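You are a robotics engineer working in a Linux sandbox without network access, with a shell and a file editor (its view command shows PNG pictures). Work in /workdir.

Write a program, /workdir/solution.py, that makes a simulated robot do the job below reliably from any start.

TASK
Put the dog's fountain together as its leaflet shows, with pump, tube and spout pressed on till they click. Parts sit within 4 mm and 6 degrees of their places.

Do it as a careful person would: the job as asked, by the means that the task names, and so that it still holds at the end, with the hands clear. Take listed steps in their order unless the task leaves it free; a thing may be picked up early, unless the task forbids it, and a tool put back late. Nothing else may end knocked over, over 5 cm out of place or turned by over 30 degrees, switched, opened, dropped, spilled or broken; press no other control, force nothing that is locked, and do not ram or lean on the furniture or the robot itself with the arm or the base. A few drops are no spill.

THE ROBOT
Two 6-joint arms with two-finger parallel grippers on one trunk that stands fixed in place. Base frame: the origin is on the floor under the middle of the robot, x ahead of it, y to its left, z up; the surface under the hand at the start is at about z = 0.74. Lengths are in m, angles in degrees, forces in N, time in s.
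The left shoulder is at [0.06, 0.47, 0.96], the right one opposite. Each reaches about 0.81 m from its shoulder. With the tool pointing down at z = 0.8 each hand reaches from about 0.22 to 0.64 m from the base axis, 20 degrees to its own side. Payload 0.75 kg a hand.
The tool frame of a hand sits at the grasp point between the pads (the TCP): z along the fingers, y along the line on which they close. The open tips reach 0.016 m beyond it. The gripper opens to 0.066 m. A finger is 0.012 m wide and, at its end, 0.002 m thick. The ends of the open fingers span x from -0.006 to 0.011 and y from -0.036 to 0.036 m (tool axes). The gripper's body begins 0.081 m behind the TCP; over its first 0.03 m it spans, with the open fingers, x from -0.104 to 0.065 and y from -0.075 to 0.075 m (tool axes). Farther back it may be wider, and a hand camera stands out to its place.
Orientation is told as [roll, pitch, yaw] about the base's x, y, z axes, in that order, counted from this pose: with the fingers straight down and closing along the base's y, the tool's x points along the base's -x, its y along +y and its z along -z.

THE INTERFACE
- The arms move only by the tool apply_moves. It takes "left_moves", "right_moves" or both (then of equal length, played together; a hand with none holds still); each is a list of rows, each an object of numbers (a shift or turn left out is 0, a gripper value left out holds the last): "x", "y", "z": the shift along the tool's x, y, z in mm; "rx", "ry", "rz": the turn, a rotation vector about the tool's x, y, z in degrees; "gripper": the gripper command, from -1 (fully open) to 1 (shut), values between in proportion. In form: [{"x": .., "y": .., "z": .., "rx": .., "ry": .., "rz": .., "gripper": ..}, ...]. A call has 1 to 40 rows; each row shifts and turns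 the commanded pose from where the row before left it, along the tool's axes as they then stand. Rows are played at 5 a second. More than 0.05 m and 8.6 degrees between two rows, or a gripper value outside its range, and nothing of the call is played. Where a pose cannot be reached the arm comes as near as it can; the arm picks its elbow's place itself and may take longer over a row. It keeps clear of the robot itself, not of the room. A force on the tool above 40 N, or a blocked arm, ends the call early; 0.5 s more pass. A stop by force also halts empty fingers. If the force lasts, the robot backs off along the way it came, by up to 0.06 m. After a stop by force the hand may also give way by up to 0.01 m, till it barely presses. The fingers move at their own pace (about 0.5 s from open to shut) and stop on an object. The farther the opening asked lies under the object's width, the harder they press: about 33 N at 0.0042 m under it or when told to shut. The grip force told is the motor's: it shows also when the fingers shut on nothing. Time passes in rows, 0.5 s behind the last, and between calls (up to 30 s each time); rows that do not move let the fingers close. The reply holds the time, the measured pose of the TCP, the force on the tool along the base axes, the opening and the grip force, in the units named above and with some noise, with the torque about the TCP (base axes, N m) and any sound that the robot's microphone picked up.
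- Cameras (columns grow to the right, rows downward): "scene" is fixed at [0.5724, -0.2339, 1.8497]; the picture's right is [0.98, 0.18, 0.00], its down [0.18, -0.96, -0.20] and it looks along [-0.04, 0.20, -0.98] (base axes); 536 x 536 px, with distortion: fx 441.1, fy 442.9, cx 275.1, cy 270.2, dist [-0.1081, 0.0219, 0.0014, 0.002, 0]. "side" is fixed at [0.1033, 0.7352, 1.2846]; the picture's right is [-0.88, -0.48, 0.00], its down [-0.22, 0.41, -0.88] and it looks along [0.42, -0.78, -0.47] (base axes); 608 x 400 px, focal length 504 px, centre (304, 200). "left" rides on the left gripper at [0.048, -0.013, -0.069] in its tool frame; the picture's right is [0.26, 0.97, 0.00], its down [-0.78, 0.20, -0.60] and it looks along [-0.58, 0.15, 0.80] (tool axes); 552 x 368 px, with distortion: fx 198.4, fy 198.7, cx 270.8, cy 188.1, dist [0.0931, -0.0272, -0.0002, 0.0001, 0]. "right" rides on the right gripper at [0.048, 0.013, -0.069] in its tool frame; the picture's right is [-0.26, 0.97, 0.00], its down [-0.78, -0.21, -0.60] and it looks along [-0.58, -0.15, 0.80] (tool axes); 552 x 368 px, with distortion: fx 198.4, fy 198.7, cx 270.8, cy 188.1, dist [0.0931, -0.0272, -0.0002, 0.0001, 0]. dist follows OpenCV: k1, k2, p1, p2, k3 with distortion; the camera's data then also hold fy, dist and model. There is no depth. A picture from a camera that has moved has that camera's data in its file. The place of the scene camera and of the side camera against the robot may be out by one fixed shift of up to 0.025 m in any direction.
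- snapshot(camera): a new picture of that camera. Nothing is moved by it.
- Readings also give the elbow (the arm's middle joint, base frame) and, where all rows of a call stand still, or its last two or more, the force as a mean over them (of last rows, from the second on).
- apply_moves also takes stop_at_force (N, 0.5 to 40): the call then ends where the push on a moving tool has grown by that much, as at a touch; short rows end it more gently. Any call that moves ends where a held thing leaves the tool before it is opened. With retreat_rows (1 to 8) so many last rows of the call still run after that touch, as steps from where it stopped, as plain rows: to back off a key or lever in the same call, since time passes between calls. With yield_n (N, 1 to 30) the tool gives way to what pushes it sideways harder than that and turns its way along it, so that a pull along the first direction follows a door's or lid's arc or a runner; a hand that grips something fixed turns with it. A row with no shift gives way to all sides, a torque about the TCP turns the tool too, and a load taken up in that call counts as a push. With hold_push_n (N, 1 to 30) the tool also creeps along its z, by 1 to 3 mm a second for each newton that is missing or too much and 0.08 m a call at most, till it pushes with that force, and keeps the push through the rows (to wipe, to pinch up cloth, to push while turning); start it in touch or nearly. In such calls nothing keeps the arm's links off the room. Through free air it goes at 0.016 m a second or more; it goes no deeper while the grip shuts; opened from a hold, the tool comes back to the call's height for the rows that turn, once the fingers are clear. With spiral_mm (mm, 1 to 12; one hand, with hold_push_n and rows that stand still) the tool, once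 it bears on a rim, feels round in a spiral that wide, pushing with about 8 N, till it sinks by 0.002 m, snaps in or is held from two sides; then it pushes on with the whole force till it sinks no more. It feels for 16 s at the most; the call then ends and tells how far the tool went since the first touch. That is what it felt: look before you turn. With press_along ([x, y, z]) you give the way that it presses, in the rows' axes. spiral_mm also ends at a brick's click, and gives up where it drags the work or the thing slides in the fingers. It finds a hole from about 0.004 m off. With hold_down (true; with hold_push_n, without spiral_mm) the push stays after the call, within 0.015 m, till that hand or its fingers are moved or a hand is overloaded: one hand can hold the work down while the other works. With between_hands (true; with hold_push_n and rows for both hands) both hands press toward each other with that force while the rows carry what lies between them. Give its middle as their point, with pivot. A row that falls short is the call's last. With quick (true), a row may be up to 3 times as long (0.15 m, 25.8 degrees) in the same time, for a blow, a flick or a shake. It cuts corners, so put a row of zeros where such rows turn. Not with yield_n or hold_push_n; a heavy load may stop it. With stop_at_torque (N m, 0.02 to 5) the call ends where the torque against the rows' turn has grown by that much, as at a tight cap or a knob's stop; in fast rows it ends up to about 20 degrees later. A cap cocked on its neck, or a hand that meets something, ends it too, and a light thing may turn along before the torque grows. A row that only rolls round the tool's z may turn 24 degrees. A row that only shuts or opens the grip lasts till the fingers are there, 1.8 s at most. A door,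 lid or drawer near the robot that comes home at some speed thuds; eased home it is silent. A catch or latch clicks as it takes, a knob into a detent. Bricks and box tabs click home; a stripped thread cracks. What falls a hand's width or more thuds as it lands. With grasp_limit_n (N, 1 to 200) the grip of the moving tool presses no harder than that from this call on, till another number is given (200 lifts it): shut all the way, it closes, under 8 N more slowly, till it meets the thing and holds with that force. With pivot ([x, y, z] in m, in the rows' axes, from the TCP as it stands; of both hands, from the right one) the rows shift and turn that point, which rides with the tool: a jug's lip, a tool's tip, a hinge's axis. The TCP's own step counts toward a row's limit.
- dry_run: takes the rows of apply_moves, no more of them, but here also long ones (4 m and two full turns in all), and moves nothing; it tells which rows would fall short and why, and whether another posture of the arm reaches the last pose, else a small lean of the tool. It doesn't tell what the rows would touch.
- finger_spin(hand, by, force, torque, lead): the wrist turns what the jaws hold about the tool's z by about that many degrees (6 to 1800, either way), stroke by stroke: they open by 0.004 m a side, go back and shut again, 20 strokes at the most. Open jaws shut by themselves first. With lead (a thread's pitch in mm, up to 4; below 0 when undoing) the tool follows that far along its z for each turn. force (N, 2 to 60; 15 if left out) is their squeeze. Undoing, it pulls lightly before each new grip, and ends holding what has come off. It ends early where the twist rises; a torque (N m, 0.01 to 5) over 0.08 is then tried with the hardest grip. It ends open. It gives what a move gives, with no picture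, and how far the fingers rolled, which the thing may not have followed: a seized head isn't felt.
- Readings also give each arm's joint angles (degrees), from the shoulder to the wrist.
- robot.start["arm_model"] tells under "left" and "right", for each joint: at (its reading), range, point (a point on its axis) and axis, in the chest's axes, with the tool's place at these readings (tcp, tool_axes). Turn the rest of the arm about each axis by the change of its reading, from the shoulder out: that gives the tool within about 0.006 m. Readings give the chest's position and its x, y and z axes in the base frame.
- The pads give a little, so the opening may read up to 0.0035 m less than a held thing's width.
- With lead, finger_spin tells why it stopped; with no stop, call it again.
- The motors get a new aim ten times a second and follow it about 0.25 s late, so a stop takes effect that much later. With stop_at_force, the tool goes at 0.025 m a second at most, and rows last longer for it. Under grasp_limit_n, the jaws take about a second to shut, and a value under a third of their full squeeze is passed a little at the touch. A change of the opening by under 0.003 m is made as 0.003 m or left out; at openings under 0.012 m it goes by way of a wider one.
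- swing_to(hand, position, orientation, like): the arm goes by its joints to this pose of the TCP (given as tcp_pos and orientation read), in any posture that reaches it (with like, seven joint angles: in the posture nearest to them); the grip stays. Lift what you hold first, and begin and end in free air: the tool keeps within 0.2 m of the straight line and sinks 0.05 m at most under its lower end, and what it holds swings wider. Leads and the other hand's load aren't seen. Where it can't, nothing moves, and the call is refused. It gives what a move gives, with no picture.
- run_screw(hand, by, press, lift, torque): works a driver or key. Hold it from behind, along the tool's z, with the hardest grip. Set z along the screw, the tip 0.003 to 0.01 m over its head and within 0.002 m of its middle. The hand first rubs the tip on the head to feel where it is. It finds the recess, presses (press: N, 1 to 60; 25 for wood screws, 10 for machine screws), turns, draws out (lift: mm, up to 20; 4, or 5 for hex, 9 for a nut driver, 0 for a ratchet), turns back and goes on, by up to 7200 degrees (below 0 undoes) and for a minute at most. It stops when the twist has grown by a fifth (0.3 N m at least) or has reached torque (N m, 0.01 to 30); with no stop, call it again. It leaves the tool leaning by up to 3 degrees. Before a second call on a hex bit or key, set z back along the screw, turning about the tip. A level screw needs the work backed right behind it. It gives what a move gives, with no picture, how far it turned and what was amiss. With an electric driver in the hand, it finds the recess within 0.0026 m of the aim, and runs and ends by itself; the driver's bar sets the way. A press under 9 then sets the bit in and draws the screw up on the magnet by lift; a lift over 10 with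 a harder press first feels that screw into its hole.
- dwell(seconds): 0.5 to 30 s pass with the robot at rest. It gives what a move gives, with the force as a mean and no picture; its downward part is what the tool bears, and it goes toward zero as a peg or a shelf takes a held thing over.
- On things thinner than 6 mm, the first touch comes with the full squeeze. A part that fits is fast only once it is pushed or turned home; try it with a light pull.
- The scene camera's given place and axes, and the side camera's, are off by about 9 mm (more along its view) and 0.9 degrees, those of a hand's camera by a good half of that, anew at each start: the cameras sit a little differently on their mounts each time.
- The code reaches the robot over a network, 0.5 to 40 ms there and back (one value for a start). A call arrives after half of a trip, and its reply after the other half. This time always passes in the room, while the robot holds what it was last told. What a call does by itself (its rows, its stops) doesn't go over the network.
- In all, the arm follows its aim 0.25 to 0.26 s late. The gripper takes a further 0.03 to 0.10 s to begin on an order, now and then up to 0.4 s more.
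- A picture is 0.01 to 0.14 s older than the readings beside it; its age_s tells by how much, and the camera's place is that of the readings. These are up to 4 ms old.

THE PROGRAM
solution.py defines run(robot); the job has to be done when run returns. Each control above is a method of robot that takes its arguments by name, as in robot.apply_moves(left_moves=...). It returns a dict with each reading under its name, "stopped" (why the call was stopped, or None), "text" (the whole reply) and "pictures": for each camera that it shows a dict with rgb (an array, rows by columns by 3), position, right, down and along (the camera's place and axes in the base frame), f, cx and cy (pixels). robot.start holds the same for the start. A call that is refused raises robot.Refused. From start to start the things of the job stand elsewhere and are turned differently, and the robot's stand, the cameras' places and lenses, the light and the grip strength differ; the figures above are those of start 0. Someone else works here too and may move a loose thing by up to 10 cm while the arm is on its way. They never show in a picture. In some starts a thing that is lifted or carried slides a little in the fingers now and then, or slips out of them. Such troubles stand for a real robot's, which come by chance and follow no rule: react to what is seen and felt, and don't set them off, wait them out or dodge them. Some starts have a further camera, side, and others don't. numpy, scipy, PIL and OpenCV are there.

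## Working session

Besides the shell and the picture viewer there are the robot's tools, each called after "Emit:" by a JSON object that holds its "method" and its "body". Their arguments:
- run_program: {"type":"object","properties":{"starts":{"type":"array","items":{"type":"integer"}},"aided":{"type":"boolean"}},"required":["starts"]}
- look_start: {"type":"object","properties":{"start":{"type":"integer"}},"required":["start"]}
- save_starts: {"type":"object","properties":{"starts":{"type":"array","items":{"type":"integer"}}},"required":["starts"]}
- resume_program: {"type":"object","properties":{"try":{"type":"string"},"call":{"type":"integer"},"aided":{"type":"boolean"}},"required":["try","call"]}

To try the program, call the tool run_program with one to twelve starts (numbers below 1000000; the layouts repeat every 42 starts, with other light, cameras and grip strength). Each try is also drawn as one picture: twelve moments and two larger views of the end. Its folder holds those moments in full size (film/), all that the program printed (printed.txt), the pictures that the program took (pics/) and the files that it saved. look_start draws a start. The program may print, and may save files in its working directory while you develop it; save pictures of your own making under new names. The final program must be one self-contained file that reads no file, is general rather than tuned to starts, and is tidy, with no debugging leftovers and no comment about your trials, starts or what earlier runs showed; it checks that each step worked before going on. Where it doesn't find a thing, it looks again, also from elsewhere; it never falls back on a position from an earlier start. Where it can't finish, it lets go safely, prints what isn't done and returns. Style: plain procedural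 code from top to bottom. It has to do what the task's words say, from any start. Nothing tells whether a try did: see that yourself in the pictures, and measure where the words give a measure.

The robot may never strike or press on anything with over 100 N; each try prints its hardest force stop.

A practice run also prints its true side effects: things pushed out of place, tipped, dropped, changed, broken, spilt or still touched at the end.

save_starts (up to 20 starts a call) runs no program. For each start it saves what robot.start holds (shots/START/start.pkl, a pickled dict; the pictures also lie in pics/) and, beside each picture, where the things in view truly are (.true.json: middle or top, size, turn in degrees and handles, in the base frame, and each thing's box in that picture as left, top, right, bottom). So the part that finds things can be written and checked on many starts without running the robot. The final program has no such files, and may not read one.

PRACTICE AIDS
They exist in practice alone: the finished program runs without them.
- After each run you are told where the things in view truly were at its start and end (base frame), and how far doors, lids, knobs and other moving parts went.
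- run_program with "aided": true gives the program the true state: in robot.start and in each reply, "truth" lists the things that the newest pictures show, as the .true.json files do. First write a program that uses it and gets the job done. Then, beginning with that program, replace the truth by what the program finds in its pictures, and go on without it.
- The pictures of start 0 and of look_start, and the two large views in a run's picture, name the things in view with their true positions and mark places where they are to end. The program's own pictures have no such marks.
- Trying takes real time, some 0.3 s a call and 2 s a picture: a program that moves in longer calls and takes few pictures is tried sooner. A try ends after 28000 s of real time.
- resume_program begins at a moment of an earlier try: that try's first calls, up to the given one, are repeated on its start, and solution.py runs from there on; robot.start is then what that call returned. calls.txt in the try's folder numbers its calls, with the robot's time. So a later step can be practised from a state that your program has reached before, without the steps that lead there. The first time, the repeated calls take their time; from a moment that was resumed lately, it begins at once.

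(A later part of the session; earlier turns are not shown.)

```bash
cd /workdir/work && cat src/p0*.py src/p1*.py src/p2*.py
```

```text
"""Puts the dog's fountain together: pump, foam ring, tube, tray, two filters, plate and spout.

Lengths are in metres and angles in radians. A pose is a 4 x 4 matrix in the base frame.
"""
from itertools import chain
from types import SimpleNamespace

import cv2
import numpy as np
from scipy.linalg import block_diag

DEG = np.pi / 180
MM = 0.001
HANDS = ("left", "right")

# All that the program knows; run() fills it in.
world = SimpleNamespace()


class Trouble(Exception):
    """A step did not work out."""


# ---------------------------------------------------------------- geometry

def turn(vector):
    return cv2.Rodrigues(np.array(vector, float))[0]


def turn_vector(matrix):
    return cv2.Rodrigues(np.ascontiguousarray(matrix))[0].ravel()


def about_x(angle):
    c, s = np.cos(angle), np.sin(angle)
    return np.array([[1, 0, 0], [0, c, -s], [0, s, c]])


def about_y(angle):
    c, s = np.cos(angle), np.sin(angle)
    return np.array([[c, 0, s], [0, 1, 0], [-s, 0, c]])


def about_z(angle):
    c, s = np.cos(angle), np.sin(angle)
    return np.array([[c, -s, 0], [s, c, 0], [0, 0, 1]])


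def pose_of(position, axes=None):
    pose = np.eye(4)
    pose[:3, 3] = position
    if axes is not None:
        pose[:3, :3] = axes
    return pose


def inverse(pose):
    return pose_of(-pose[:3, :3].T @ pose[:3, 3], pose[:3, :3].T)


def apply(pose, points):
    return np.asarray(points) @ pose[:3, :3].T + pose[:3, 3]


def shifted(pose, shift):
    moved = pose.copy()
    moved[..., :3, 3] += shift
    return moved


def raised(pose, height):
    return shifted(pose, [0, 0, height])


def unit(vectors):
    return vectors / (np.linalg.norm(vectors, axis=-1, keepdims=True) + 1e-12)


def wrap(angle, period=2 * np.pi):
    return (angle + period / 2) % period - period / 2


def yaw_of(pose):
    return np.arctan2(pose[1, 0], pose[0, 0])


def tilt_of(pose):
    return np.arccos(np.clip(pose[2, 2], -1, 1))


def is_askew(pose):
    return tilt_of(pose) > 10 * DEG


def pose_from(step):
    """The pose of a small step: three shifts and a rotation vector."""
    return pose_of(step[:3], turn(step[3:]))


def step_from(pose):
    return np.r_[pose[:3, 3], turn_vector(pose[:3, :3])]


def adjoint(pose):
    """Carries a small step from the frame that the pose describes into the frame that it is given in."""
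    x, y, z = pose[:3, 3]
    matrix = np.zeros((6, 6))
    matrix[:3, :3] = matrix[3:, 3:] = pose[:3, :3]
    matrix[:3, 3:] = np.array([[0, -z, y], [z, 0, -x], [-y, x, 0]]) @ pose[:3, :3]
    return matrix


def squared(axes):
    """The rotation nearest to a matrix."""
    left, _, right = np.linalg.svd(axes)
    return left @ right


def between(first, second, share):
    swing = turn_vector(second[:3, :3] @ first[:3, :3].T)
    return pose_of(first[:3, 3] + share * (second[:3, 3] - first[:3, 3]), turn(share * swing) @ first[:3, :3])


def gap_between(first, second):
    """Distance and angle from one pose to another."""
    cosine = (np.sum(first[:3, :3] * second[:3, :3]) - 1) / 2
    return np.linalg.norm(first[:3, 3] - second[:3, 3]), np.arccos(np.clip(cosine, -1, 1))

# ---------------------------------------------------------------- the arms

SHOULDER = {"left": np.array([0.06, 0.47, 0.96]), "right": np.array([0.06, -0.47, 0.96])}
UPPER_ARM, FOREARM, HAND_LENGTH = 0.3058, 0.300, 0.1997
REACH = 0.594                                        # from shoulder to wrist, with the elbow still bent
STIFFNESS = np.array([43, 265, 227, 10.4, 37, 10.4])  # of the joints, N m per radian
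POINTING_DOWN = np.diag([-1.0, 1.0, -1.0])
OPEN = 0.066
TIP = 0.016                                          # the fingertips reach this far beyond the TCP
FINGERTIPS = np.array([2 * MM, 0, TIP])
PINCH = np.array([2, 0, 8]) * MM                     # the middle of the fingertips' faces, in the tool's frame


def links(hand, q):
    """The tool's pose at the joint angles q, with the axis of each joint and a point on it."""
    waist = about_z(q[0])
    fore = waist @ about_y(q[1] + q[2])
    rolled = fore @ about_z(q[3])
    axes = rolled @ about_y(q[4]) @ about_z(q[5])
    elbow = SHOULDER[hand] + UPPER_ARM * (waist @ about_y(q[1]))[:, 2]
    wrist = elbow + FOREARM * fore[:, 2]
    joint_axes = np.array([waist[:, 2], waist[:, 1], waist[:, 1], fore[:, 2], rolled[:, 1], axes[:, 2]])
    points = np.array([SHOULDER[hand], SHOULDER[hand], elbow, wrist, wrist, wrist])
    return pose_of(wrist + HAND_LENGTH * axes[:, 2], axes), joint_axes, points


def wrist_at(hand, pose):
    """From the shoulder to the wrist; this and the next functions also take whole arrays of poses."""
    return pose[..., :3, 3] - HAND_LENGTH * pose[..., :3, 2] - SHOULDER[hand]


def solve_joints(hand, pose):
    x, y, z = np.moveaxis(wrist_at(hand, pose), -1, 0)
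    elbow = np.arccos(np.clip((x * x + y * y + z * z - UPPER_ARM ** 2 - FOREARM ** 2) / (2 * UPPER_ARM * FOREARM), -1, 1))
    waist = np.arctan2(y, x)
    shoulder = np.arctan2(np.hypot(x, y), z) - np.arctan2(FOREARM * np.sin(elbow), UPPER_ARM + FOREARM * np.cos(elbow))
    x, y, z = np.moveaxis(pose[..., :3, :3], (-2, -1), (0, 1))
    x, y = x * np.cos(waist) + y * np.sin(waist), y * np.cos(waist) - x * np.sin(waist)
    x, z = x * np.cos(shoulder + elbow) - z * np.sin(shoulder + elbow), z * np.cos(shoulder + elbow) + x * np.sin(shoulder + elbow)
    return np.stack([waist, shoulder, elbow, np.arctan2(y[2], x[2]), np.arccos(np.clip(z[2], -1, 1)), np.arctan2(z[1], -z[0])], axis=-1)


def joints_for(hand, pose):
    """The joint readings at which the tool truly has this pose."""
    error = world.arms[hand].error
    return solve_joints(hand, shifted(pose, -error[6:9])) - error[:6]


def stretch(hand, pose):
    """The distance from the shoulder to the wrist that a pose asks for, as the arm reads it."""
    error = world.arms[hand].error
    beyond = np.linalg.norm(wrist_at(hand, pose) - error[6:9], axis=-1) - UPPER_ARM - FOREARM
    elbow = joints_for(hand, pose)[..., 2]
    return np.sqrt(UPPER_ARM ** 2 + FOREARM ** 2 + 2 * UPPER_ARM * FOREARM * np.cos(elbow)) + np.maximum(beyond, 0)


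def reachable(hand, pose, slack=0.0):
    _, shoulder, _, roll, pitch, spin = np.moveaxis(joints_for(hand, pose) / DEG, -1, 0)
    length = stretch(hand, pose)
    beyond = np.max([shoulder - 77.5, abs(roll) - 80, 14 - pitch, pitch - 120, abs(spin) - 160], axis=0)
    return (0.24 - slack < length) & (length < REACH + slack) & (beyond < 500 * slack)


def tool_pose(hand, q=None):
    """Where the tool truly is, given what has been learnt of the arm's errors."""
    arm = world.arms[hand]
    return shifted(links(hand, (arm.q if q is None else q) + arm.error[:6])[0], arm.error[6:9])


def jacobian(hand, q, point):
    """Shift and turn of a point that rides with the tool, per radian of each joint."""
    error = world.arms[hand].error
    _, axes, points = links(hand, q + error[:6])
    return np.hstack([np.cross(axes, point - error[6:9] - points), axes]).T


def within_reach(hand, pose):
    """The pose, drawn toward the shoulder as far as needed."""
    inward = -unit(wrist_at(hand, pose) * [1, 1, 0])
    for _ in range(4):
        pose = shifted(pose, inward * max(0, stretch(hand, pose) - REACH))
    return pose


def bearing(hand, point):
    return np.arctan2(point[1] - SHOULDER[hand][1], point[0] - SHOULDER[hand][0])


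def hand_axes(heading, lean=0.0):
    """Tool axes with the jaws closing level and across the heading, the fingers leaning along it."""
    return about_z(heading) @ about_y(-lean) @ POINTING_DOWN


def listen(reply):
    world.clicks += any(line.startswith("heard") and ("snap" in line or "click" in line) for line in reply["text"].splitlines())


def take_readings(reply):
    for hand, arm in world.arms.items():
        roll, pitch, yaw = np.array(reply[hand + "_orientation"]) * DEG
        axes = about_z(yaw) @ about_y(pitch) @ about_x(roll) @ POINTING_DOWN
        arm.q = solve_joints(hand, pose_of(reply[hand + "_tcp_pos"], axes))
        arm.angles = reply[hand + "_joint angles"]
        arm.width, arm.squeeze = reply[hand + "_gripper_width"], reply[hand + "_grip_force"]
        arm.force = np.array(reply.get(hand + "_mean force", reply[hand + "_wrist_force"]))
    listen(reply)


def leads(hand, q):
    """How far the command has to lead each joint when it turns backward (row 0) or forward (row 1)."""
    upper, fore = np.sin(q[1]), np.sin(q[1] + q[2])
    return world.arms[hand].trim + DEG * np.array([
        [-0.25, -0.25 - 1.55 * upper - 0.76 * fore, -1.15, -0.08, -0.1, -0.3],
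        [0.2, 0.1 - 0.62 * upper - 0.1 * fore, -0.12, 0.08, 0.1, 0.3]])


def play(hand, commands, rest=0):
    """Send joint commands as rows of apply_moves."""
    arm = world.arms[hand]
    poses, width = [links(hand, arm.command)[0]], arm.width
    for command in commands:
        first, goal = poses[-1], links(hand, command)[0]
        distance, angle = gap_between(first, goal)
        count = int(max(distance / 0.048, angle / (8.3 * DEG))) + 1
        poses += [between(first, goal, (i + 1) / count) for i in range(count)]
    steps = [step_from(inverse(first) @ second) / np.repeat([MM, DEG], 3) for first, second in zip(poses, poses[1:])]
    rows = [dict(zip(("x", "y", "z", "rx", "ry", "rz"), step.tolist())) for step in steps] + [{}] * rest
    for first in range(0, len(rows), 40):
        reply = world.robot.apply_moves(**{hand + "_moves": rows[first:first + 40]})
        take_readings(reply)
        if reply["stopped"]:
            arm.command, arm.adrift = arm.q.copy(), True
            if "left the tool" in reply["stopped"] and abs(arm.width - width) < 3 * MM:
                # The jaws have not shut, so the part may only have crept; the next picture will tell.
                nearest = np.argmin([np.abs(command - arm.q).sum() for command in commands])
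                return play(hand, commands[nearest:], rest)
            if "measured" not in reply["stopped"]:
                anchor(hand)
            raise Trouble(f"the {hand} arm {reply['stopped']}")
    arm.command = np.array(commands[-1])


def anchor(hand):
    """Swing to where the arm is, in free air; its command, which a stop sets adrift, is then known exactly."""
    arm = world.arms[hand]
    command = arm.q + leads(hand, arm.q).mean(0)
    pose = links(hand, command)[0]
    axes = pose[:3, :3] @ POINTING_DOWN
    angles = np.array([np.arctan2(axes[2, 1], axes[2, 2]), -np.arcsin(axes[2, 0]), yaw_of(axes)]) / DEG
    arm.adrift = False
    take_readings(world.robot.swing_to(hand=hand, position=pose[:3, 3].tolist(), orientation=angles.tolist(),
                                       like=list(arm.angles)))
    arm.command = command


def follow(hand, poses):
    """Go through poses, with each joint's command leading by its friction and sag."""
    arm = world.arms[hand]
    commands, last = [], arm.q
    for pose in poses:
        q = joints_for(hand, pose)
        moving = np.abs(q - last) > 0.12 * DEG
        arm.forward = np.where(moving, q > last, arm.forward)
        last = np.where(moving, q, last)
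        lead = leads(hand, q)
        commands.append(q + np.where(arm.forward, lead[1], lead[0]))
    play(hand, commands)


def straight(first, second, step=0.03):
    distance, angle = gap_between(first, second)
    count = int(max(distance / step, angle / (6 * DEG))) + 1
    return [between(first, second, (i + 1) / count) for i in range(count)]


def glide(hand, goal, step=0.03):
    follow(hand, [within_reach(hand, pose) for pose in straight(tool_pose(hand), goal, step)])


def nudge(hand, goal, point, lift=True, free=True):
    """One fine correction of a point on the tool. The wrist has little friction and does the sideways
    part; the shoulder does the height; waist and elbow rest."""
    arm = world.arms[hand]
    now = tool_pose(hand)
    miss = apply(goal, point) - apply(now, point)
    twist = turn_vector(goal[:3, :3] @ now[:3, :3].T)[2]
    rates = jacobian(hand, arm.q, apply(now, point))
    used, rows = ([1, 3, 4, 5], [0, 1, 2, 5]) if lift else ([3, 4, 5], [0, 1, 5])
    wanted = arm.q.copy()
    wanted[used] += np.linalg.solve(rates[rows][:, used], np.r_[miss, 0, 0, twist][rows])
    lead = leads(hand, arm.q)
    command = wanted + lead.mean(0)
    if lift:
        arm.forward[1] = wanted[1] > arm.q[1]
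        command[1] = wanted[1] + lead[int(arm.forward[1]), 1]
    # The robot ignores very small changes of its aim; a short roll to and fro makes it take them.
    play(hand, [command + [0, 0, 0, 0, 0, 1.3 * DEG], command])
    if free:
        off = np.clip(wanted - arm.q, -0.6 * DEG, 0.6 * DEG)
        arm.trim += off * [0.5, 0, 0.5, 0.2, 0.2, 0.2]
        arm.trim[int(arm.forward[1]), 1] += 0.4 * off[1] * lift
        arm.trim = np.clip(arm.trim, -DEG, DEG)


def settle(hand, goal, point, across, height=1.5 * MM, twist=2 * DEG):
    """Correct until a point on the tool is where the goal has it."""
    arm = world.arms[hand]
    for attempt in range(12):
        now = tool_pose(hand)
        miss = apply(goal, point) - apply(now, point)
        off = joints_for(hand, goal) - arm.q
        if attempt < 3 and max(abs(off[0]) / 0.4, abs(off[2]) / 0.8) > DEG:
            follow(hand, [goal])
            off = np.clip(joints_for(hand, goal) - arm.q, -DEG, DEG)
            arm.trim[arm.forward[:3].astype(int), [0, 1, 2]] += 0.5 * off[:3]
        elif np.hypot(miss[0], miss[1]) > across or abs(miss[2]) > height or abs(yaw_of(goal @ inverse(now))) > twist:
            nudge(hand, goal, point, lift=abs(miss[2]) > 0.7 * height)
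        else:
            return True
    return False


def sink(hand, goal, point, floor):
    """Go down over the goal in short steps, to the height `floor` above it or till something bears the hand.
    Returns the height at which it came to rest."""
    def height():
        return (apply(tool_pose(hand), point) - apply(goal, point))[2]

    stalls = 0
    while (before := height()) > floor + 1.5 * MM and stalls < (3 if before > 2 * MM else 1):
        step = min(before - floor, 7 * MM) if stalls == 0 else (3 + 3.5 * stalls) * MM
        nudge(hand, raised(goal, before - step), point, free=False)
        stalls = 0 if before - height() > min(step / 3, 1.5 * MM) else stalls + 1
    return height()


def bear_down(hand, q, point, force):
    """Push straight down through a point on the tool, with the joints holding these angles."""
    lead = leads(hand, q)
    command = q + lead.mean(0) - force * jacobian(hand, world.arms[hand].q, apply(tool_pose(hand), point))[2] / STIFFNESS
    command[1] += (lead[1, 1] - lead[0, 1]) / 2
    play(hand, [command], rest=1)


def relax(hand):
    """Take the load off what the hand touches."""
    bear_down(hand, world.arms[hand].q, PINCH, 0)


def set_jaws(hand, width, **limit):
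    arm = world.arms[hand]
    q, command, row = arm.q, arm.command, {"gripper": float(np.clip(1 - 2 * width / OPEN, -1, 1))}
    reply = world.robot.apply_moves(**{hand + "_moves": [row]}, **limit)
    take_readings(reply)
    if reply["stopped"]:
        arm.command, arm.adrift = q, True
        play(hand, [command])
# ---------------------------------------------------------------- the shapes of the parts

CELL, RIM = 0.25 * MM, 45 * MM                       # grid and margin of the distance tables
ANY, DARK, BLUE, INDIGO = np.array([[0, 0, 0], [1, 0, 0], [0, 1, 0], [0, 0.8, 0.7]])


def lathe(profile, core=(0, 0), at=(0, 0)):
    """A profile swept round a rectangle, or round a point if the core is left out; all in mm.

    The profile lists radius and height, outward along the foot and back along the top. Letters mark the
    corners that show in pictures: o as the outline, in the part's own tone; s as an outline in any tone;
    w as the edge of a darker wall; h as the edge of a darker middle. A single corner is a mere marking.
    """
    corners = [item.split() for item in profile.split(",")]
    radius, height = np.array([corner[:2] for corner in corners], float).T * MM
    core = np.array(core) * MM
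    count = int(np.clip(radius.max() / (2.5 * MM), 2, 9))
    bases, angles = [], []
    for quarter, signs in enumerate(([1, 1], [-1, 1], [-1, -1], [1, -1])):
        first, last = core * signs, core * [-signs[1], signs[0]]
        length = int(min(np.linalg.norm(last - first) / (6.5 * MM), 24))
        bases += [first] * count + [first + (last - first) * (i + 0.5) / length for i in range(length)]
        angles += [quarter + (i + 0.5) / count for i in range(count)] + [quarter + 1] * length
    angles = np.array(angles) * np.pi / 2
    body = SimpleNamespace(radius=radius, height=height, core=core, at=np.array(at) * MM, table=None,
                           marks=["".join(corner[2:]) for corner in corners],
                           bases=np.c_[np.array(bases) + np.array(at) * MM, 0 * angles],
                           outward=np.c_[np.cos(angles), np.sin(angles), 0 * angles])
    if len(corners) > 1:
        solid = np.zeros((int((height.max() + 2 * RIM) / CELL), int((radius.max() + 2 * RIM) / CELL)), np.uint8)
        polygon = (np.c_[np.where(radius > 0, radius, -RIM), height] + RIM) / CELL
        cv2.fillPoly(solid, [np.round(polygon).astype(np.int32)], 1)
        body.table = CELL * (cv2.distanceTransform(1 - solid, cv2.DIST_L2, 5) - cv2.distanceTransform(solid, cv2.DIST_L2, 5))
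    return body


def shape(tone, *bodies):
    """A part, with its origin in the middle of its foot."""
    main = bodies[0]
    return SimpleNamespace(tone=tone, bodies=bodies, core=main.core, radius=main.radius.max(), round=not main.core.any(),
                           hull=np.concatenate(main.bases + main.radius.max() * main.outward + np.array([[[0, 0, 0]], [[0, 0, main.height.max()]]])),
                           flesh=main.bases + main.radius.mean() * main.outward + [0, 0, main.height.mean()],
                           half=main.core + main.radius.max(), height=max(body.height.max() for body in bodies))


SHAPES = {
    "basin": shape(BLUE, lathe("0 0, 13 0.5, 16.3 3, 16.6 73.3 ow, 15.7 74.6 o, 13.6 75, 12.6 74 w, 12.6 6, 0 6", (88.3, 58.3)),
                   lathe("20.4 6 w, 24.6 6 w, 24.3 10 w, 21.5 9.3 w"),
                   lathe("0 38, 1 38, 1 46, 0 46", (6, 40), (94, 0)), lathe("0 38, 1 38, 1 46, 0 46", (6, 40), (-94, 0))),
    "pump": shape(DARK, lathe("0 0, 19.9 0.6 o, 19.9 27.8 o, 18.1 29.7 o, 5.3 30 sw, 5.2 39 s, 4.3 39.7 s, 0 40")),
    "ring": shape(INDIGO, lathe("20.8 1.5 o, 22 0, 26.5 0 o, 28.8 1.7 o, 28.8 19.8 o, 26.5 22 o, 22 22, 20.8 20.4 ow")),
    "tube": shape(ANY, lathe("5.7 0 h, 8 0 o, 8 76 ow, 5.7 75.6 h")),
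    "tray": shape(ANY, lathe("0 0, 11 0, 10.9 17.9 ow, 8.5 17.8 w, 8.5 4.4, 0 4.4", (87, 57)),
                  lathe("9.4 4.4, 15 4.7 w, 14.6 23.9 w, 9.4 23.9 h"),
                  *[lathe("27.5 4.4, 30 4.4, 29.9 7.6 w, 27.8 7 w", at=(x, 0)) for x in (-56, 56)],
                  *[lathe("1.5 4.8 h", (0, 14.5), (x + 7 * i, 0)) for x in (-56, 56) for i in range(-2, 3)]),
    "filter": shape(DARK, lathe("0 0, 25.9 0.5 o, 26 14.1 o, 0 14.4"), lathe("21.9 15.2 h")),
    "plate": shape(ANY, lathe("0 0, 9 0, 9 7, 16.2 6.9 o, 16.5 9.9 o, 0 10", (89.6, 59.6)),
                   lathe("10 10, 15.9 10.1 sw, 15.7 24.6 sw, 9.8 24.5 h"),
                   *[lathe("2.5 10 h", at=(x, 18 * i)) for x in (-85, 85) for i in range(-2, 3)]),
    "cap": shape(BLUE, lathe("8.3 0, 12.6 0 o, 12.6 10.3 o, 20.6 10.3 o, 20.9 20 o, 19.3 21.8 o, 12 25.3 o, 4 26.6 o, 0 26.6, 0 10, 8.3 10"),
                 lathe("3.4 26.7 h")),
    "board": shape(-BLUE, lathe("0 -10, 1 -10 o, 1 0 o, 0 0", (164, 429))),
    "corners": shape(ANY, lathe("0 0, 6 0, 6 1, 0 1", (101, 71)),      # of the basin, given a wider berth
                     *[lathe("0 0, 6 0, 6 75, 0 75", at=(x, y)) for x in (-101, 101) for y in (-71, 71)]),
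    "peg": shape(ANY, lathe("0 0, 5.5 0, 5.5 8, 0 8")),
}
SHAPES["ring"].flesh[:, 2] = 0.018                   # round the pump, only its top shows its colour


def distance_to(kind, points):
    """From points in a part's own frame to its surface; below zero inside."""
    nearest = np.full(points.shape[:-1], RIM)
    for body in SHAPES[kind].bodies:
        if body.table is not None:
            radius = np.hypot(np.maximum(np.abs(points[..., 0] - body.at[0]) - body.core[0], 0),
                              np.maximum(np.abs(points[..., 1] - body.at[1]) - body.core[1], 0))
            rows = np.clip((points[..., 2] + RIM) / CELL + 0.5, 0, body.table.shape[0] - 1).astype(int)
            columns = np.minimum((radius + RIM) / CELL + 0.5, body.table.shape[1] - 1).astype(int)
            nearest = np.minimum(nearest, body.table[rows, columns])
    return nearest


def middle_of(kind, pose):
    return apply(pose, [0, 0, SHAPES[kind].height / 2])


def lying(kind, point, tilt, heading):
    """The pose of a round part that leans toward a heading, with its middle over a point on the floor."""
    form, axes = SHAPES[kind], about_z(heading) @ about_y(tilt)
    lowest = min(np.min(body.height * np.cos(tilt) - body.radius * np.sin(tilt)) for body in form.bodies)
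    return pose_of(point - np.r_[axes[:2, 2] * form.height / 2, lowest], axes)


def beyond_footprint(kind, pose, points):
    """How far points lie outside of an upright part, seen from above."""
    form = SHAPES[kind]
    over = np.abs((points[..., :2] - pose[:2, 3]) @ about_z(yaw_of(pose))[:2, :2]) - form.core
    return np.linalg.norm(np.maximum(over, 0), axis=-1) + np.minimum(over.max(-1), 0) - form.radius


def blocked(kind, points, eye, margin):
    """Which of the points a part hides from the eye, all in its own frame."""
    form = SHAPES[kind]
    rays = eye - points + 1e-9
    bounds = (np.array([np.r_[-form.half, 0] - margin, np.r_[form.half, form.height] + margin])[:, None] - points) / rays
    first, last = np.maximum(bounds.min(0).max(1), 0), np.minimum(bounds.max(0).min(1), 1)
    hidden = first < last
    if hidden.any():
        count = int(((last - first) * np.linalg.norm(rays, axis=1))[hidden].max() / (1.6 * MM)) + 2
        shares = np.linspace(first[hidden], last[hidden], count)[..., None]
        hidden[hidden] = distance_to(kind, points[hidden] + shares * rays[hidden]).min(0) < margin
    return hidden


def edge_samples(points, tangents, sides, tone):
    """Rows of: a point, the edge's direction there, the side away from the tone, the tone."""
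    return np.stack(np.broadcast_arrays(points, tangents, sides, tone), axis=1)


def edges_of(kind, eye):
    """Samples of the edges that a part shows to an eye, in its own frame."""
    form, up, samples = SHAPES[kind], np.array([0, 0, 1.0]), []
    for body in form.bodies:
        points = body.bases + body.radius[:, None, None] * body.outward + body.height[:, None, None] * up
        tangents = np.cross(up, body.outward)
        slopes = unit(np.c_[np.roll(body.height, -1) - body.height, body.radius - np.roll(body.radius, -1)])
        normals = slopes[:, :1, None] * body.outward + slopes[:, 1:, None] * up
        facing = np.sum(normals * unit(eye - points), axis=2)
        for i, marks in enumerate(body.marks):
            wall = i if abs(slopes[i, 0]) > abs(slopes[i - 1, 0]) else i - 1
            tone = form.tone if "o" in marks else ANY
            if "o" in marks or "s" in marks:
                samples.append(edge_samples(points[i], tangents, normals[i] + normals[i - 1], tone)[facing[i] * facing[i - 1] < 0])
            if "w" in marks:
                away = points[i] - points[(i + 1) % len(points) if wall == i else wall]
                samples.append(edge_samples(points[i], tangents, unit(away), DARK)[facing[wall] > 0.25])
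            if "h" in marks and (slopes[i, 1] + slopes[i - 1, 1] < 0) == (eye[2] < body.height[i]):
                samples.append(edge_samples(points[i], tangents, body.outward, DARK))
            if ("o" in marks or "s" in marks) and body.marks[(i + 1) % len(points)] and slopes[i, 0] > 0.1:
                # Where a side wall turns away from the eye.
                for j in np.flatnonzero(facing[i] * np.roll(facing[i], 1) < 0):
                    share = facing[i, j] / (facing[i, j] - facing[i, j - 1])
                    outward = unit(body.outward[j] * (1 - share) + body.outward[j - 1] * share)
                    first, last = body.bases[j] + body.radius[i:i + 2, None] * outward + body.height[i:i + 2, None] * up
                    count = int(np.linalg.norm(last - first) / (3.5 * MM)) + 1
                    line = first + (last - first) * (np.arange(count)[:, None] + 0.5) / count
                    samples.append(edge_samples(line, unit(last - first), slopes[i, 0] * outward + slopes[i, 1] * up, tone))
    samples = np.concatenate(samples)
    return samples[~blocked(kind, samples[:, 0], eye, -0.6 * MM)]


# Cross sections of a finger in mm: z, x from and to, y from and to (counted from the face of its tip).
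FINGER = np.array([(16, -3.3, 7.8, 0, 2), (-13, -11, 11, 1.9, 17), (-38, -18, 21, 3.5, 27.5), (-50, -22, 27, 4, 28),
                   (-62, -23, 26, 4.5, 27), (-76, -23, 22, 5, 26)]) * MM


def finger_corners(width):
    """By finger, cross section and corner, in the tool's frame."""
    z, x0, x1, y0, y1 = FINGER.T
    corners = np.array([[x0, y0, z], [x1, y0, z], [x1, y1, z], [x0, y1, z]]).transpose(2, 0, 1) + [0, width / 2, 0]
    return np.array([corners, corners * [1, -1, 1]])


def finger_edges(width):
    """Samples of the fingers' outline as their own camera sees it."""
    samples = []
    for corners, sign in zip(finger_corners(width), (1, -1)):
        for first, last, side, count in ((corners[0, 2], corners[1, 2], (1, sign, 0), 14), (corners[0, 0], corners[0, 1], (0, -sign, 0), 8),
                                         (corners[0, 0], corners[2, 0], (0, -sign, 0), 14)):
            line = first + (last - first) * np.linspace(0.1, 0.9, count)[:, None]
            samples.append(edge_samples(line, unit(last - first), np.array(side, float), DARK))
    return np.concatenate(samples)
```

```bash
cd /workdir/work && cat src/p3*.py src/p4*.py
```

```text
# ---------------------------------------------------------------- fitting shapes to pictures

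SCATTER = np.random.default_rng(0).normal(size=(4000, 6)).clip(-3, 3) * 1.2


def project(view, points):
    """Pixels of points in the camera's frame."""
    k1, k2, p1, p2, k3 = view.distortion
    depth = np.maximum(points[..., 2], 1e-3)
    x, y = points[..., 0] / depth, points[..., 1] / depth
    r2 = np.minimum(x * x + y * y, 3.0)
    scale = 1 + r2 * (k1 + r2 * (k2 + r2 * k3))
    return np.stack([x * scale + 2 * p1 * x * y + p2 * (r2 + 2 * x * x),
                     y * scale + 2 * p2 * x * y + p1 * (r2 + 2 * y * y)], axis=-1) * view.focal + view.centre


def pixel_indices(view, pixels):
    rows, columns = view.covered.shape
    return (np.clip(pixels[..., 1] + 0.5, 0, rows - 1).astype(int), np.clip(pixels[..., 0] + 0.5, 0, columns - 1).astype(int))


def view_from(camera, picture):
    """A picture made ready for fitting: how dark, how blue and how red it is at each pixel."""
    rgb = cv2.GaussianBlur(picture["rgb"].astype(np.float32), (0, 0), 0.6)
    grey = rgb.mean(2)
    level = cv2.GaussianBlur(grey, (0, 0), 3) + 70
    tones = np.dstack([-grey, (rgb[..., 2] - rgb[..., :2].mean(2)) * 1.3, (rgb[..., 0] - rgb[..., 1]) * 0.7])
    tones[..., 1:] *= (level / (grey + 70))[..., None]
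    axes = squared(np.array([picture["right"], picture["down"], picture["along"]]).T)
    view = SimpleNamespace(camera=camera, rgb=rgb, tones=tones, level=level, given=pose_of(picture["position"], axes),
                           focal=np.array([picture["f"], picture.get("fy", picture["f"])]),
                           centre=np.array([picture["cx"], picture["cy"]]), distortion=picture.get("dist", np.zeros(5)),
                           grain=np.median(np.abs(tones[:, 2:] - tones[:, :-2]), axis=(0, 1)),
                           white=np.percentile(rgb[::3, ::3], 92, axis=(0, 1)), slopes={}, q=None)
    if camera in HANDS:
        view.q, view.width = world.arms[camera].q.copy(), world.arms[camera].width
    cover(view, 3)
    return view


def cover(view, margin):
    """Mark the picture's border and the pixels that the hand's own fingers take up."""
    covered = np.zeros(view.level.shape, np.uint8)
    if view.camera in HANDS and margin:
        for corners in apply(inverse(mount(view.camera)), finger_corners(view.width)):
            for first, last in zip(corners[:-2], corners[1:]):
                pixels = project(view, np.linspace(first, last, 4).reshape(-1, 3)).clip(-3000, 3000)
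                cv2.fillConvexPoly(covered, cv2.convexHull(np.round(pixels).astype(np.int32)), 1)
        covered = cv2.dilate(covered, np.ones((2 * margin + 1, 2 * margin + 1), np.uint8))
    view.covered = np.pad(covered[3:-3, 3:-3], 3, constant_values=1) > 0


def trace(view, edges, pose):
    """Pixels and normals of edge samples, and how far each moves along its normal for a step of the pose."""
    points = apply(pose, edges[:, 0])
    pixels = project(view, points)
    rates = (project(view, points[:, None] + 1e-5 * pose[:3, :3].T) - pixels[:, None]) / 1e-5
    along, side = np.einsum("nki,nij->knj", edges[:, 1:3], rates)
    normals = unit(along[:, ::-1] * [1, -1])
    normals *= np.where(np.sum(normals * side, axis=1) < 0, -1, 1)[:, None]
    shifts = np.einsum("nij,nj->ni", rates, normals)
    return pixels, normals, np.hstack([shifts, np.cross(edges[:, 0], shifts)])


def strength(changes, tones):
    """How much a change of the tones across an edge looks as it should."""
    return np.where(tones.any(-1), -np.sum(changes * tones, axis=-1), np.linalg.norm(changes, axis=-1))


def nearest_edges(view, pixels, normals, tones, reach):
    """Offset along each normal to the best edge within reach, and how clear that edge is (0 to 1)."""
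    offsets = np.arange(-reach - 1.5, reach + 1.6, 0.5)
    lines = pixels[:, None] + offsets[:, None] * normals[:, None]
    sideways = 1.3 * normals[:, None, ::-1] * [1, -1]
    values = sum(cv2.remap(view.tones, (lines + side * sideways).astype(np.float32), None, cv2.INTER_LINEAR,
                           borderMode=cv2.BORDER_REPLICATE) for side in (-1, 0, 1)) / 3
    power, offsets = strength(values[:, 4:] - values[:, :-4], tones[:, None]), offsets[2:-2]
    peaks = np.zeros(power.shape, bool)
    peaks[:, 1:-1] = (power[:, 1:-1] >= power[:, 2:]) & (power[:, 1:-1] > power[:, :-2])
    best = np.clip(np.argmax(peaks * power * np.exp(-(offsets / reach) ** 2), axis=1), 1, len(offsets) - 2)
    each = np.arange(len(best))
    before, top, after = power[each, best - 1], power[each, best], power[each, best + 1]
    offset = offsets[best] + 0.25 * np.clip((before - after) / np.minimum(before - 2 * top + after, -1e-6), -1, 1)
    faint = 1.5 * strength(-view.grain * np.where(tones.any(1)[:, None], tones, 1), tones)
    faint = faint + 0.015 * view.level[pixel_indices(view, pixels)]
    free = ~view.covered[pixel_indices(view, pixels + offset[:, None] * normals)]
    return offset, peaks[each, best] * free * np.clip(top / faint - 0.8, 0, 1)


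def search(view, edges, pose, spread, keep):
    """Try many steps of a pose, scattered by their covariance. Returns the best few and their coarseness in pixels."""
    edges = edges[::len(edges) // 130 + 1]
    pixels, normals, rates = trace(view, edges, pose)
    doubt = np.sqrt(np.mean(np.sum(rates @ spread * rates, axis=1)))
    blur = 1 if doubt < 9 else 2 if doubt < 18 else 4
    if blur not in view.slopes:
        smooth = cv2.GaussianBlur(view.tones, (0, 0), blur)
        view.slopes[blur] = np.stack(np.gradient(smooth, axis=(1, 0)), axis=-1) * (blur / view.level * ~view.covered)[..., None, None]
    steps = SCATTER[:int(np.clip(60 * (doubt / blur) ** 2, 60, len(SCATTER)))] @ np.linalg.cholesky(spread).T
    steps[0] = 0
    points = edges[:, 0] + steps[:, None, :3] + np.cross(steps[:, None, 3:], edges[:, 0])
    slopes = view.slopes[blur][pixel_indices(view, project(view, apply(pose, points)))]
    across = strength(np.einsum("cntk,nk->cnt", slopes, normals), edges[:, 3])
    along = np.abs(strength(np.einsum("cntk,nk->cnt", slopes, normals[:, ::-1] * [1, -1]), edges[:, 3]))
    scores = np.mean((np.maximum(across, 0) - 0.5 * along) / (np.abs(across) + along + 0.025), axis=1)
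    found = []
    for _ in range(keep):
        best = np.argmax(scores)
        found.append((scores[best], pose @ pose_from(steps[best])))
        scores[np.mean(np.abs((steps - steps[best]) @ rates.T), axis=1) < 1.5 * blur] = -1
    return [item for item in found if item[0] > max(0, 0.6 * found[0][0])], blur


def refine(view, edges, pose, guess, spread, blur):
    """Draw a pose onto the edges in the picture. Returns it with the share and the number of the samples
    that match, and with the information that the edges hold about it."""
    prior = np.linalg.inv(spread)
    leeway = max(1, 0.7 * MM * view.focal[0] / np.linalg.norm(pose[:3, 3]))   # what the shape's own errors make in pixels
    for reach in [reach * leeway for reach in (10, 7, 5, 3.5, 2.5, 2, 2) if reach <= 2 + 2 * blur]:
        pixels, normals, rates = trace(view, edges, pose)
        offsets, clear = nearest_edges(view, pixels, normals, edges[:, 3], reach)
        drift, step = step_from(inverse(guess) @ pose), np.zeros(6)
        for scale in (0.6, 0.4, 0.3, 0.3):
            weights = clear / (1 + ((offsets - rates @ step) / (scale * reach)) ** 2) ** 2
            weights /= leeway ** 2
            information = rates.T * weights @ rates
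            step = np.linalg.solve(information + prior, rates.T @ (weights * offsets) - prior @ drift)
        pose = pose @ pose_from(step)
    matched = np.sum(clear * np.exp(-((offsets - rates @ step) / leeway) ** 2))
    shown = np.sum(~view.covered[pixel_indices(view, pixels)])
    return SimpleNamespace(pose=pose, guess=guess, share=matched / (shown + 4), matched=matched, information=information)


def match(view, edges_at, guesses, spread, keep=3):
    """The best fit near any of the guessed poses in the camera's frame, or None if too little would show."""
    starts, fits = [], []
    for guess in guesses:
        edges = edges_at(guess)
        if np.sum(~view.covered[pixel_indices(view, project(view, apply(guess, edges[:, 0])))]) >= 12:
            found, blur = search(view, edges, guess, spread, 3)
            starts += [(score, pose, guess, edges, blur) for score, pose in found]
    for _, pose, guess, edges, blur in sorted(starts, key=lambda start: -start[0])[:keep]:
        fit = refine(view, edges, pose, guess, 4 * spread, blur)
        if gap_between(fit.pose, guess)[0] > 4 * MM and len(edges := edges_at(fit.pose)) >= 12:
            fit = refine(view, edges, fit.pose, guess, 4 * spread, 1)
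        fits.append(fit)
    return max(fits, key=lambda fit: fit.share * fit.matched ** 0.3, default=None)
# ---------------------------------------------------------------- what is where
#
# A stay is a thing at rest in one place: in the room, on the basin or in a hand. A sighting is its pose
# in one picture. All sightings together give the stays' poses and the errors of arms and cameras.

BOARD_TOP = 0.750
ARM_DOUBT = np.r_[np.array([1.2, 0.6, 0.6, 3, 3, 3]) * DEG,   # joints
                  np.array([7, 7, 3]) * MM,                   # shoulder's place
                  [4.5 * MM] * 3, [0.4 * DEG] * 3]            # camera on its mount
SCENE_DOUBT = np.r_[[18 * MM] * 3, [1.0 * DEG] * 3]
FIRST_DOUBT = np.r_[ARM_DOUBT, ARM_DOUBT, SCENE_DOUBT]
CAMERA_COLUMNS = {"left": np.arange(15), "right": np.arange(15, 30), "scene": np.arange(30, 36)}


def doubt(across, height, tilt, yaw):
    """Standard deviations of a pose, from mm and degrees."""
    return np.array([across * MM, across * MM, height * MM, tilt * DEG, tilt * DEG, yaw * DEG])


def mount(hand):
    """The hand's camera in the tool's frame."""
    return world.arms[hand].mount @ pose_from(world.arms[hand].error[9:])


def camera_pose(view):
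    if view.camera in HANDS:
        return tool_pose(view.camera, view.q) @ mount(view.camera)
    return view.given @ pose_from(world.scene_error)


def kind_of(name):
    return name.split()[-1]


def new_stay(name, pose, deviation, base=None):
    """From now on the thing is taken to be here; the pose is given in the frame of its base.

    The deviations are along the thing's own axes, or level ones if it has fallen over. In a hand they are
    those of the point between the fingertips: across the jaws, along them and upward."""
    frame = np.eye(6)
    if base is None and is_askew(pose):
        frame = adjoint(inverse(pose_of(middle_of(kind_of(name), pose))) @ pose)
    if base in HANDS:
        up = unit(tool_pose(base)[2, :3] * [1, 0, 1])
        frame = adjoint(inverse(pose_of(PINCH, np.array([np.cross([0, 1, 0], up), [0, 1, 0], up]).T)) @ pose)
    stay = SimpleNamespace(name=name, kind=kind_of(name), pose=pose, guess=pose, base=base, seen=False,
                           weight=frame.T @ np.diag(deviation ** -2) @ frame, columns=len(world.spread) + np.arange(6))
    world.stays.append(stay)
    world.parts[name] = stay
    world.spread = block_diag(world.spread, np.linalg.inv(stay.weight))
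    return stay


def place_of(name):
    stay = world.parts[name]
    if stay.base is None:
        return stay.pose
    return (tool_pose(stay.base) if stay.base in HANDS else place_of(stay.base)) @ stay.pose


def predict(view, stay, carrier):
    """A stay's pose in a camera's frame, and its rates of change with the unknowns in the given columns."""
    hand, columns = view.camera, [CAMERA_COLUMNS[view.camera]]
    if hand in HANDS and (stay is None or stay.base == hand):
        pose = inverse(mount(hand)) @ (np.eye(4) if stay is None else stay.pose)
        rates = [np.zeros((6, 9)), -adjoint(inverse(pose))]
    else:
        place = stay.pose if carrier is None else carrier.pose @ stay.pose
        pose, rates = inverse(camera_pose(view)) @ place, []
        if hand in HANDS:
            moves = np.hstack([jacobian(hand, view.q, np.zeros(3)), np.eye(6, 3)])
            rates.append(-adjoint(inverse(place)) @ moves)
        rates.append(-adjoint(inverse(pose)))
    if stay is not None:
        rates.append(np.eye(6))
        columns.append(stay.columns)
    if carrier is not None:
        rates.append(adjoint(inverse(stay.pose)))
        columns.append(carrier.columns)
    return pose, np.hstack(rates), np.concatenate(columns)


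def carrier_of(stay):
    return world.parts.get(stay.base)


def record(view, stay, fit):
    """Keep a sighting, trusted no further than the shapes and the arm's model deserve."""
    size = SHAPES[stay.kind].half.min() if stay else 0.03
    ray = inverse(fit.pose)[:3, 3]
    noise = np.diag(np.r_[[0.3 * MM if view.camera in HANDS else 1.5 * MM] * 3, [0.1 * DEG + 0.3 * MM / size] * 3] ** 2)
    noise[:3, :3] += np.outer(ray, ray) * ((0.3 * MM + 0.2 * np.linalg.norm(ray) / view.focal[0]) / size) ** 2
    information = np.linalg.solve(np.eye(6) + fit.information @ noise, fit.information)
    world.sightings.append(SimpleNamespace(view=SimpleNamespace(camera=view.camera, q=view.q, given=view.given), stay=stay,
                                           carrier=stay and carrier_of(stay), pose=fit.pose, information=information))


def solve(rounds=3):
    """Least squares over all sightings; one that disagrees with the rest counts for less."""
    for _ in range(rounds):
        errors = [world.arms[hand].error for hand in HANDS] + [world.scene_error]
        normal = block_diag(np.diag(FIRST_DOUBT ** -2), *[stay.weight for stay in world.stays])
        pull = -normal @ np.concatenate(errors + [step_from(inverse(stay.guess) @ stay.pose) for stay in world.stays])
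        for sighting in world.sightings:
            pose, rates, columns = predict(sighting.view, sighting.stay, sighting.carrier)
            miss = step_from(inverse(pose) @ sighting.pose)
            fresh = not hasattr(sighting, "trust")
            sighting.trust = 1 if fresh else 1 / (1 + miss @ sighting.information @ miss / 20)
            weighted = sighting.trust * rates.T @ sighting.information
            normal[np.ix_(columns, columns)] += weighted @ rates
            pull[columns] += weighted @ miss
        step = np.linalg.solve(normal, pull)
        for error, columns in zip(errors, CAMERA_COLUMNS.values()):
            error += step[columns]
        for stay in world.stays:
            stay.pose = stay.pose @ pose_from(step[stay.columns])
    world.spread = np.linalg.inv(normal)


def shown_edges(view, name, pose):
    """The edges of a thing at this pose in the camera's frame that no other thing hides."""
    eye = inverse(pose)[:3, 3]
    edges = edges_of(kind_of(name), eye)
    if name == "ring" and name in world.parts and (stay := world.parts[name]).base in HANDS:
        # Nipped by the jaws, the ring is an oval.
        across = stay.pose[1, :3]
        edges[:, 0] -= np.outer(edges[:, 0] @ across, across) * max(0, 1 - world.arms[stay.base].width / 0.0568)
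    edges = edges[apply(pose, edges[:, 0])[:, 2] > 0.015]
    for other, stay in world.parts.items():
        if other not in (name, "board", "peg"):
            frame = inverse(place_of(other)) @ (place_of(name) if {name, other} <= {"basin", *world.done} else camera_pose(view) @ pose)
            edges = edges[~blocked(stay.kind, apply(frame, edges[:, 0]), apply(frame, eye), 0.5 * MM)]
    return edges


def sight(view, name, slack=doubt(0.7, 0.7, 0.4, 0.4)):
    """Look for a thing near where it should be; returns the fit if it is there."""
    stay = world.parts[name]
    guess, rates, columns = predict(view, stay, carrier_of(stay))
    spread = rates @ world.spread[np.ix_(columns, columns)] @ rates.T
    if SHAPES[stay.kind].round:
        spread[5] = spread[:, 5] = 0
    fit = match(view, lambda pose: shown_edges(view, name, pose), [guess], spread + np.diag(slack ** 2))
    if fit:
        miss = step_from(inverse(guess) @ fit.pose)
        fit.surprise = miss @ np.linalg.solve(np.eye(6) + fit.information @ (spread + np.diag(doubt(0.7, 1, 1, 0.5) ** 2)), fit.information) @ miss
    return fit if fit and fit.share > 0.45 else None


def sight_fingers(view):
    """The fingers show where the camera sits on the hand."""
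    guess, rates, columns = predict(view, None, None)
    spread = rates @ world.spread[np.ix_(columns, columns)] @ rates.T + np.diag(doubt(0.3, 0.3, 0.2, 0.2) ** 2)
    cover(view, 0)
    fit = match(view, lambda pose: finger_edges(view.width), [guess], spread)
    if fit and fit.share > 0.5:
        record(view, None, fit)
        solve()
    view.slopes.clear()
    cover(view, 3)
    return fit


def start_knowledge(start):
    world.arms = {hand: SimpleNamespace(error=np.zeros(15), trim=np.zeros((2, 6)), forward=np.ones(6, bool), adrift=True)
                  for hand in HANDS}
    world.scene_error, world.overview, world.sweeps, world.clicks, world.done = np.zeros(6), None, 0, 0, []
    world.parts, world.stays, world.sightings, world.refuted, world.shunned, world.losses = {}, [], [], [], [], []
    world.spread = np.diag(FIRST_DOUBT ** 2)
    take_readings(start)
    for hand, arm in world.arms.items():
        picture = start["pictures"][hand]
        axes = squared(np.array([picture["right"], picture["down"], picture["along"]]).T)
        arm.command, arm.mount = arm.q, inverse(tool_pose(hand)) @ pose_of(picture["position"], axes)
```

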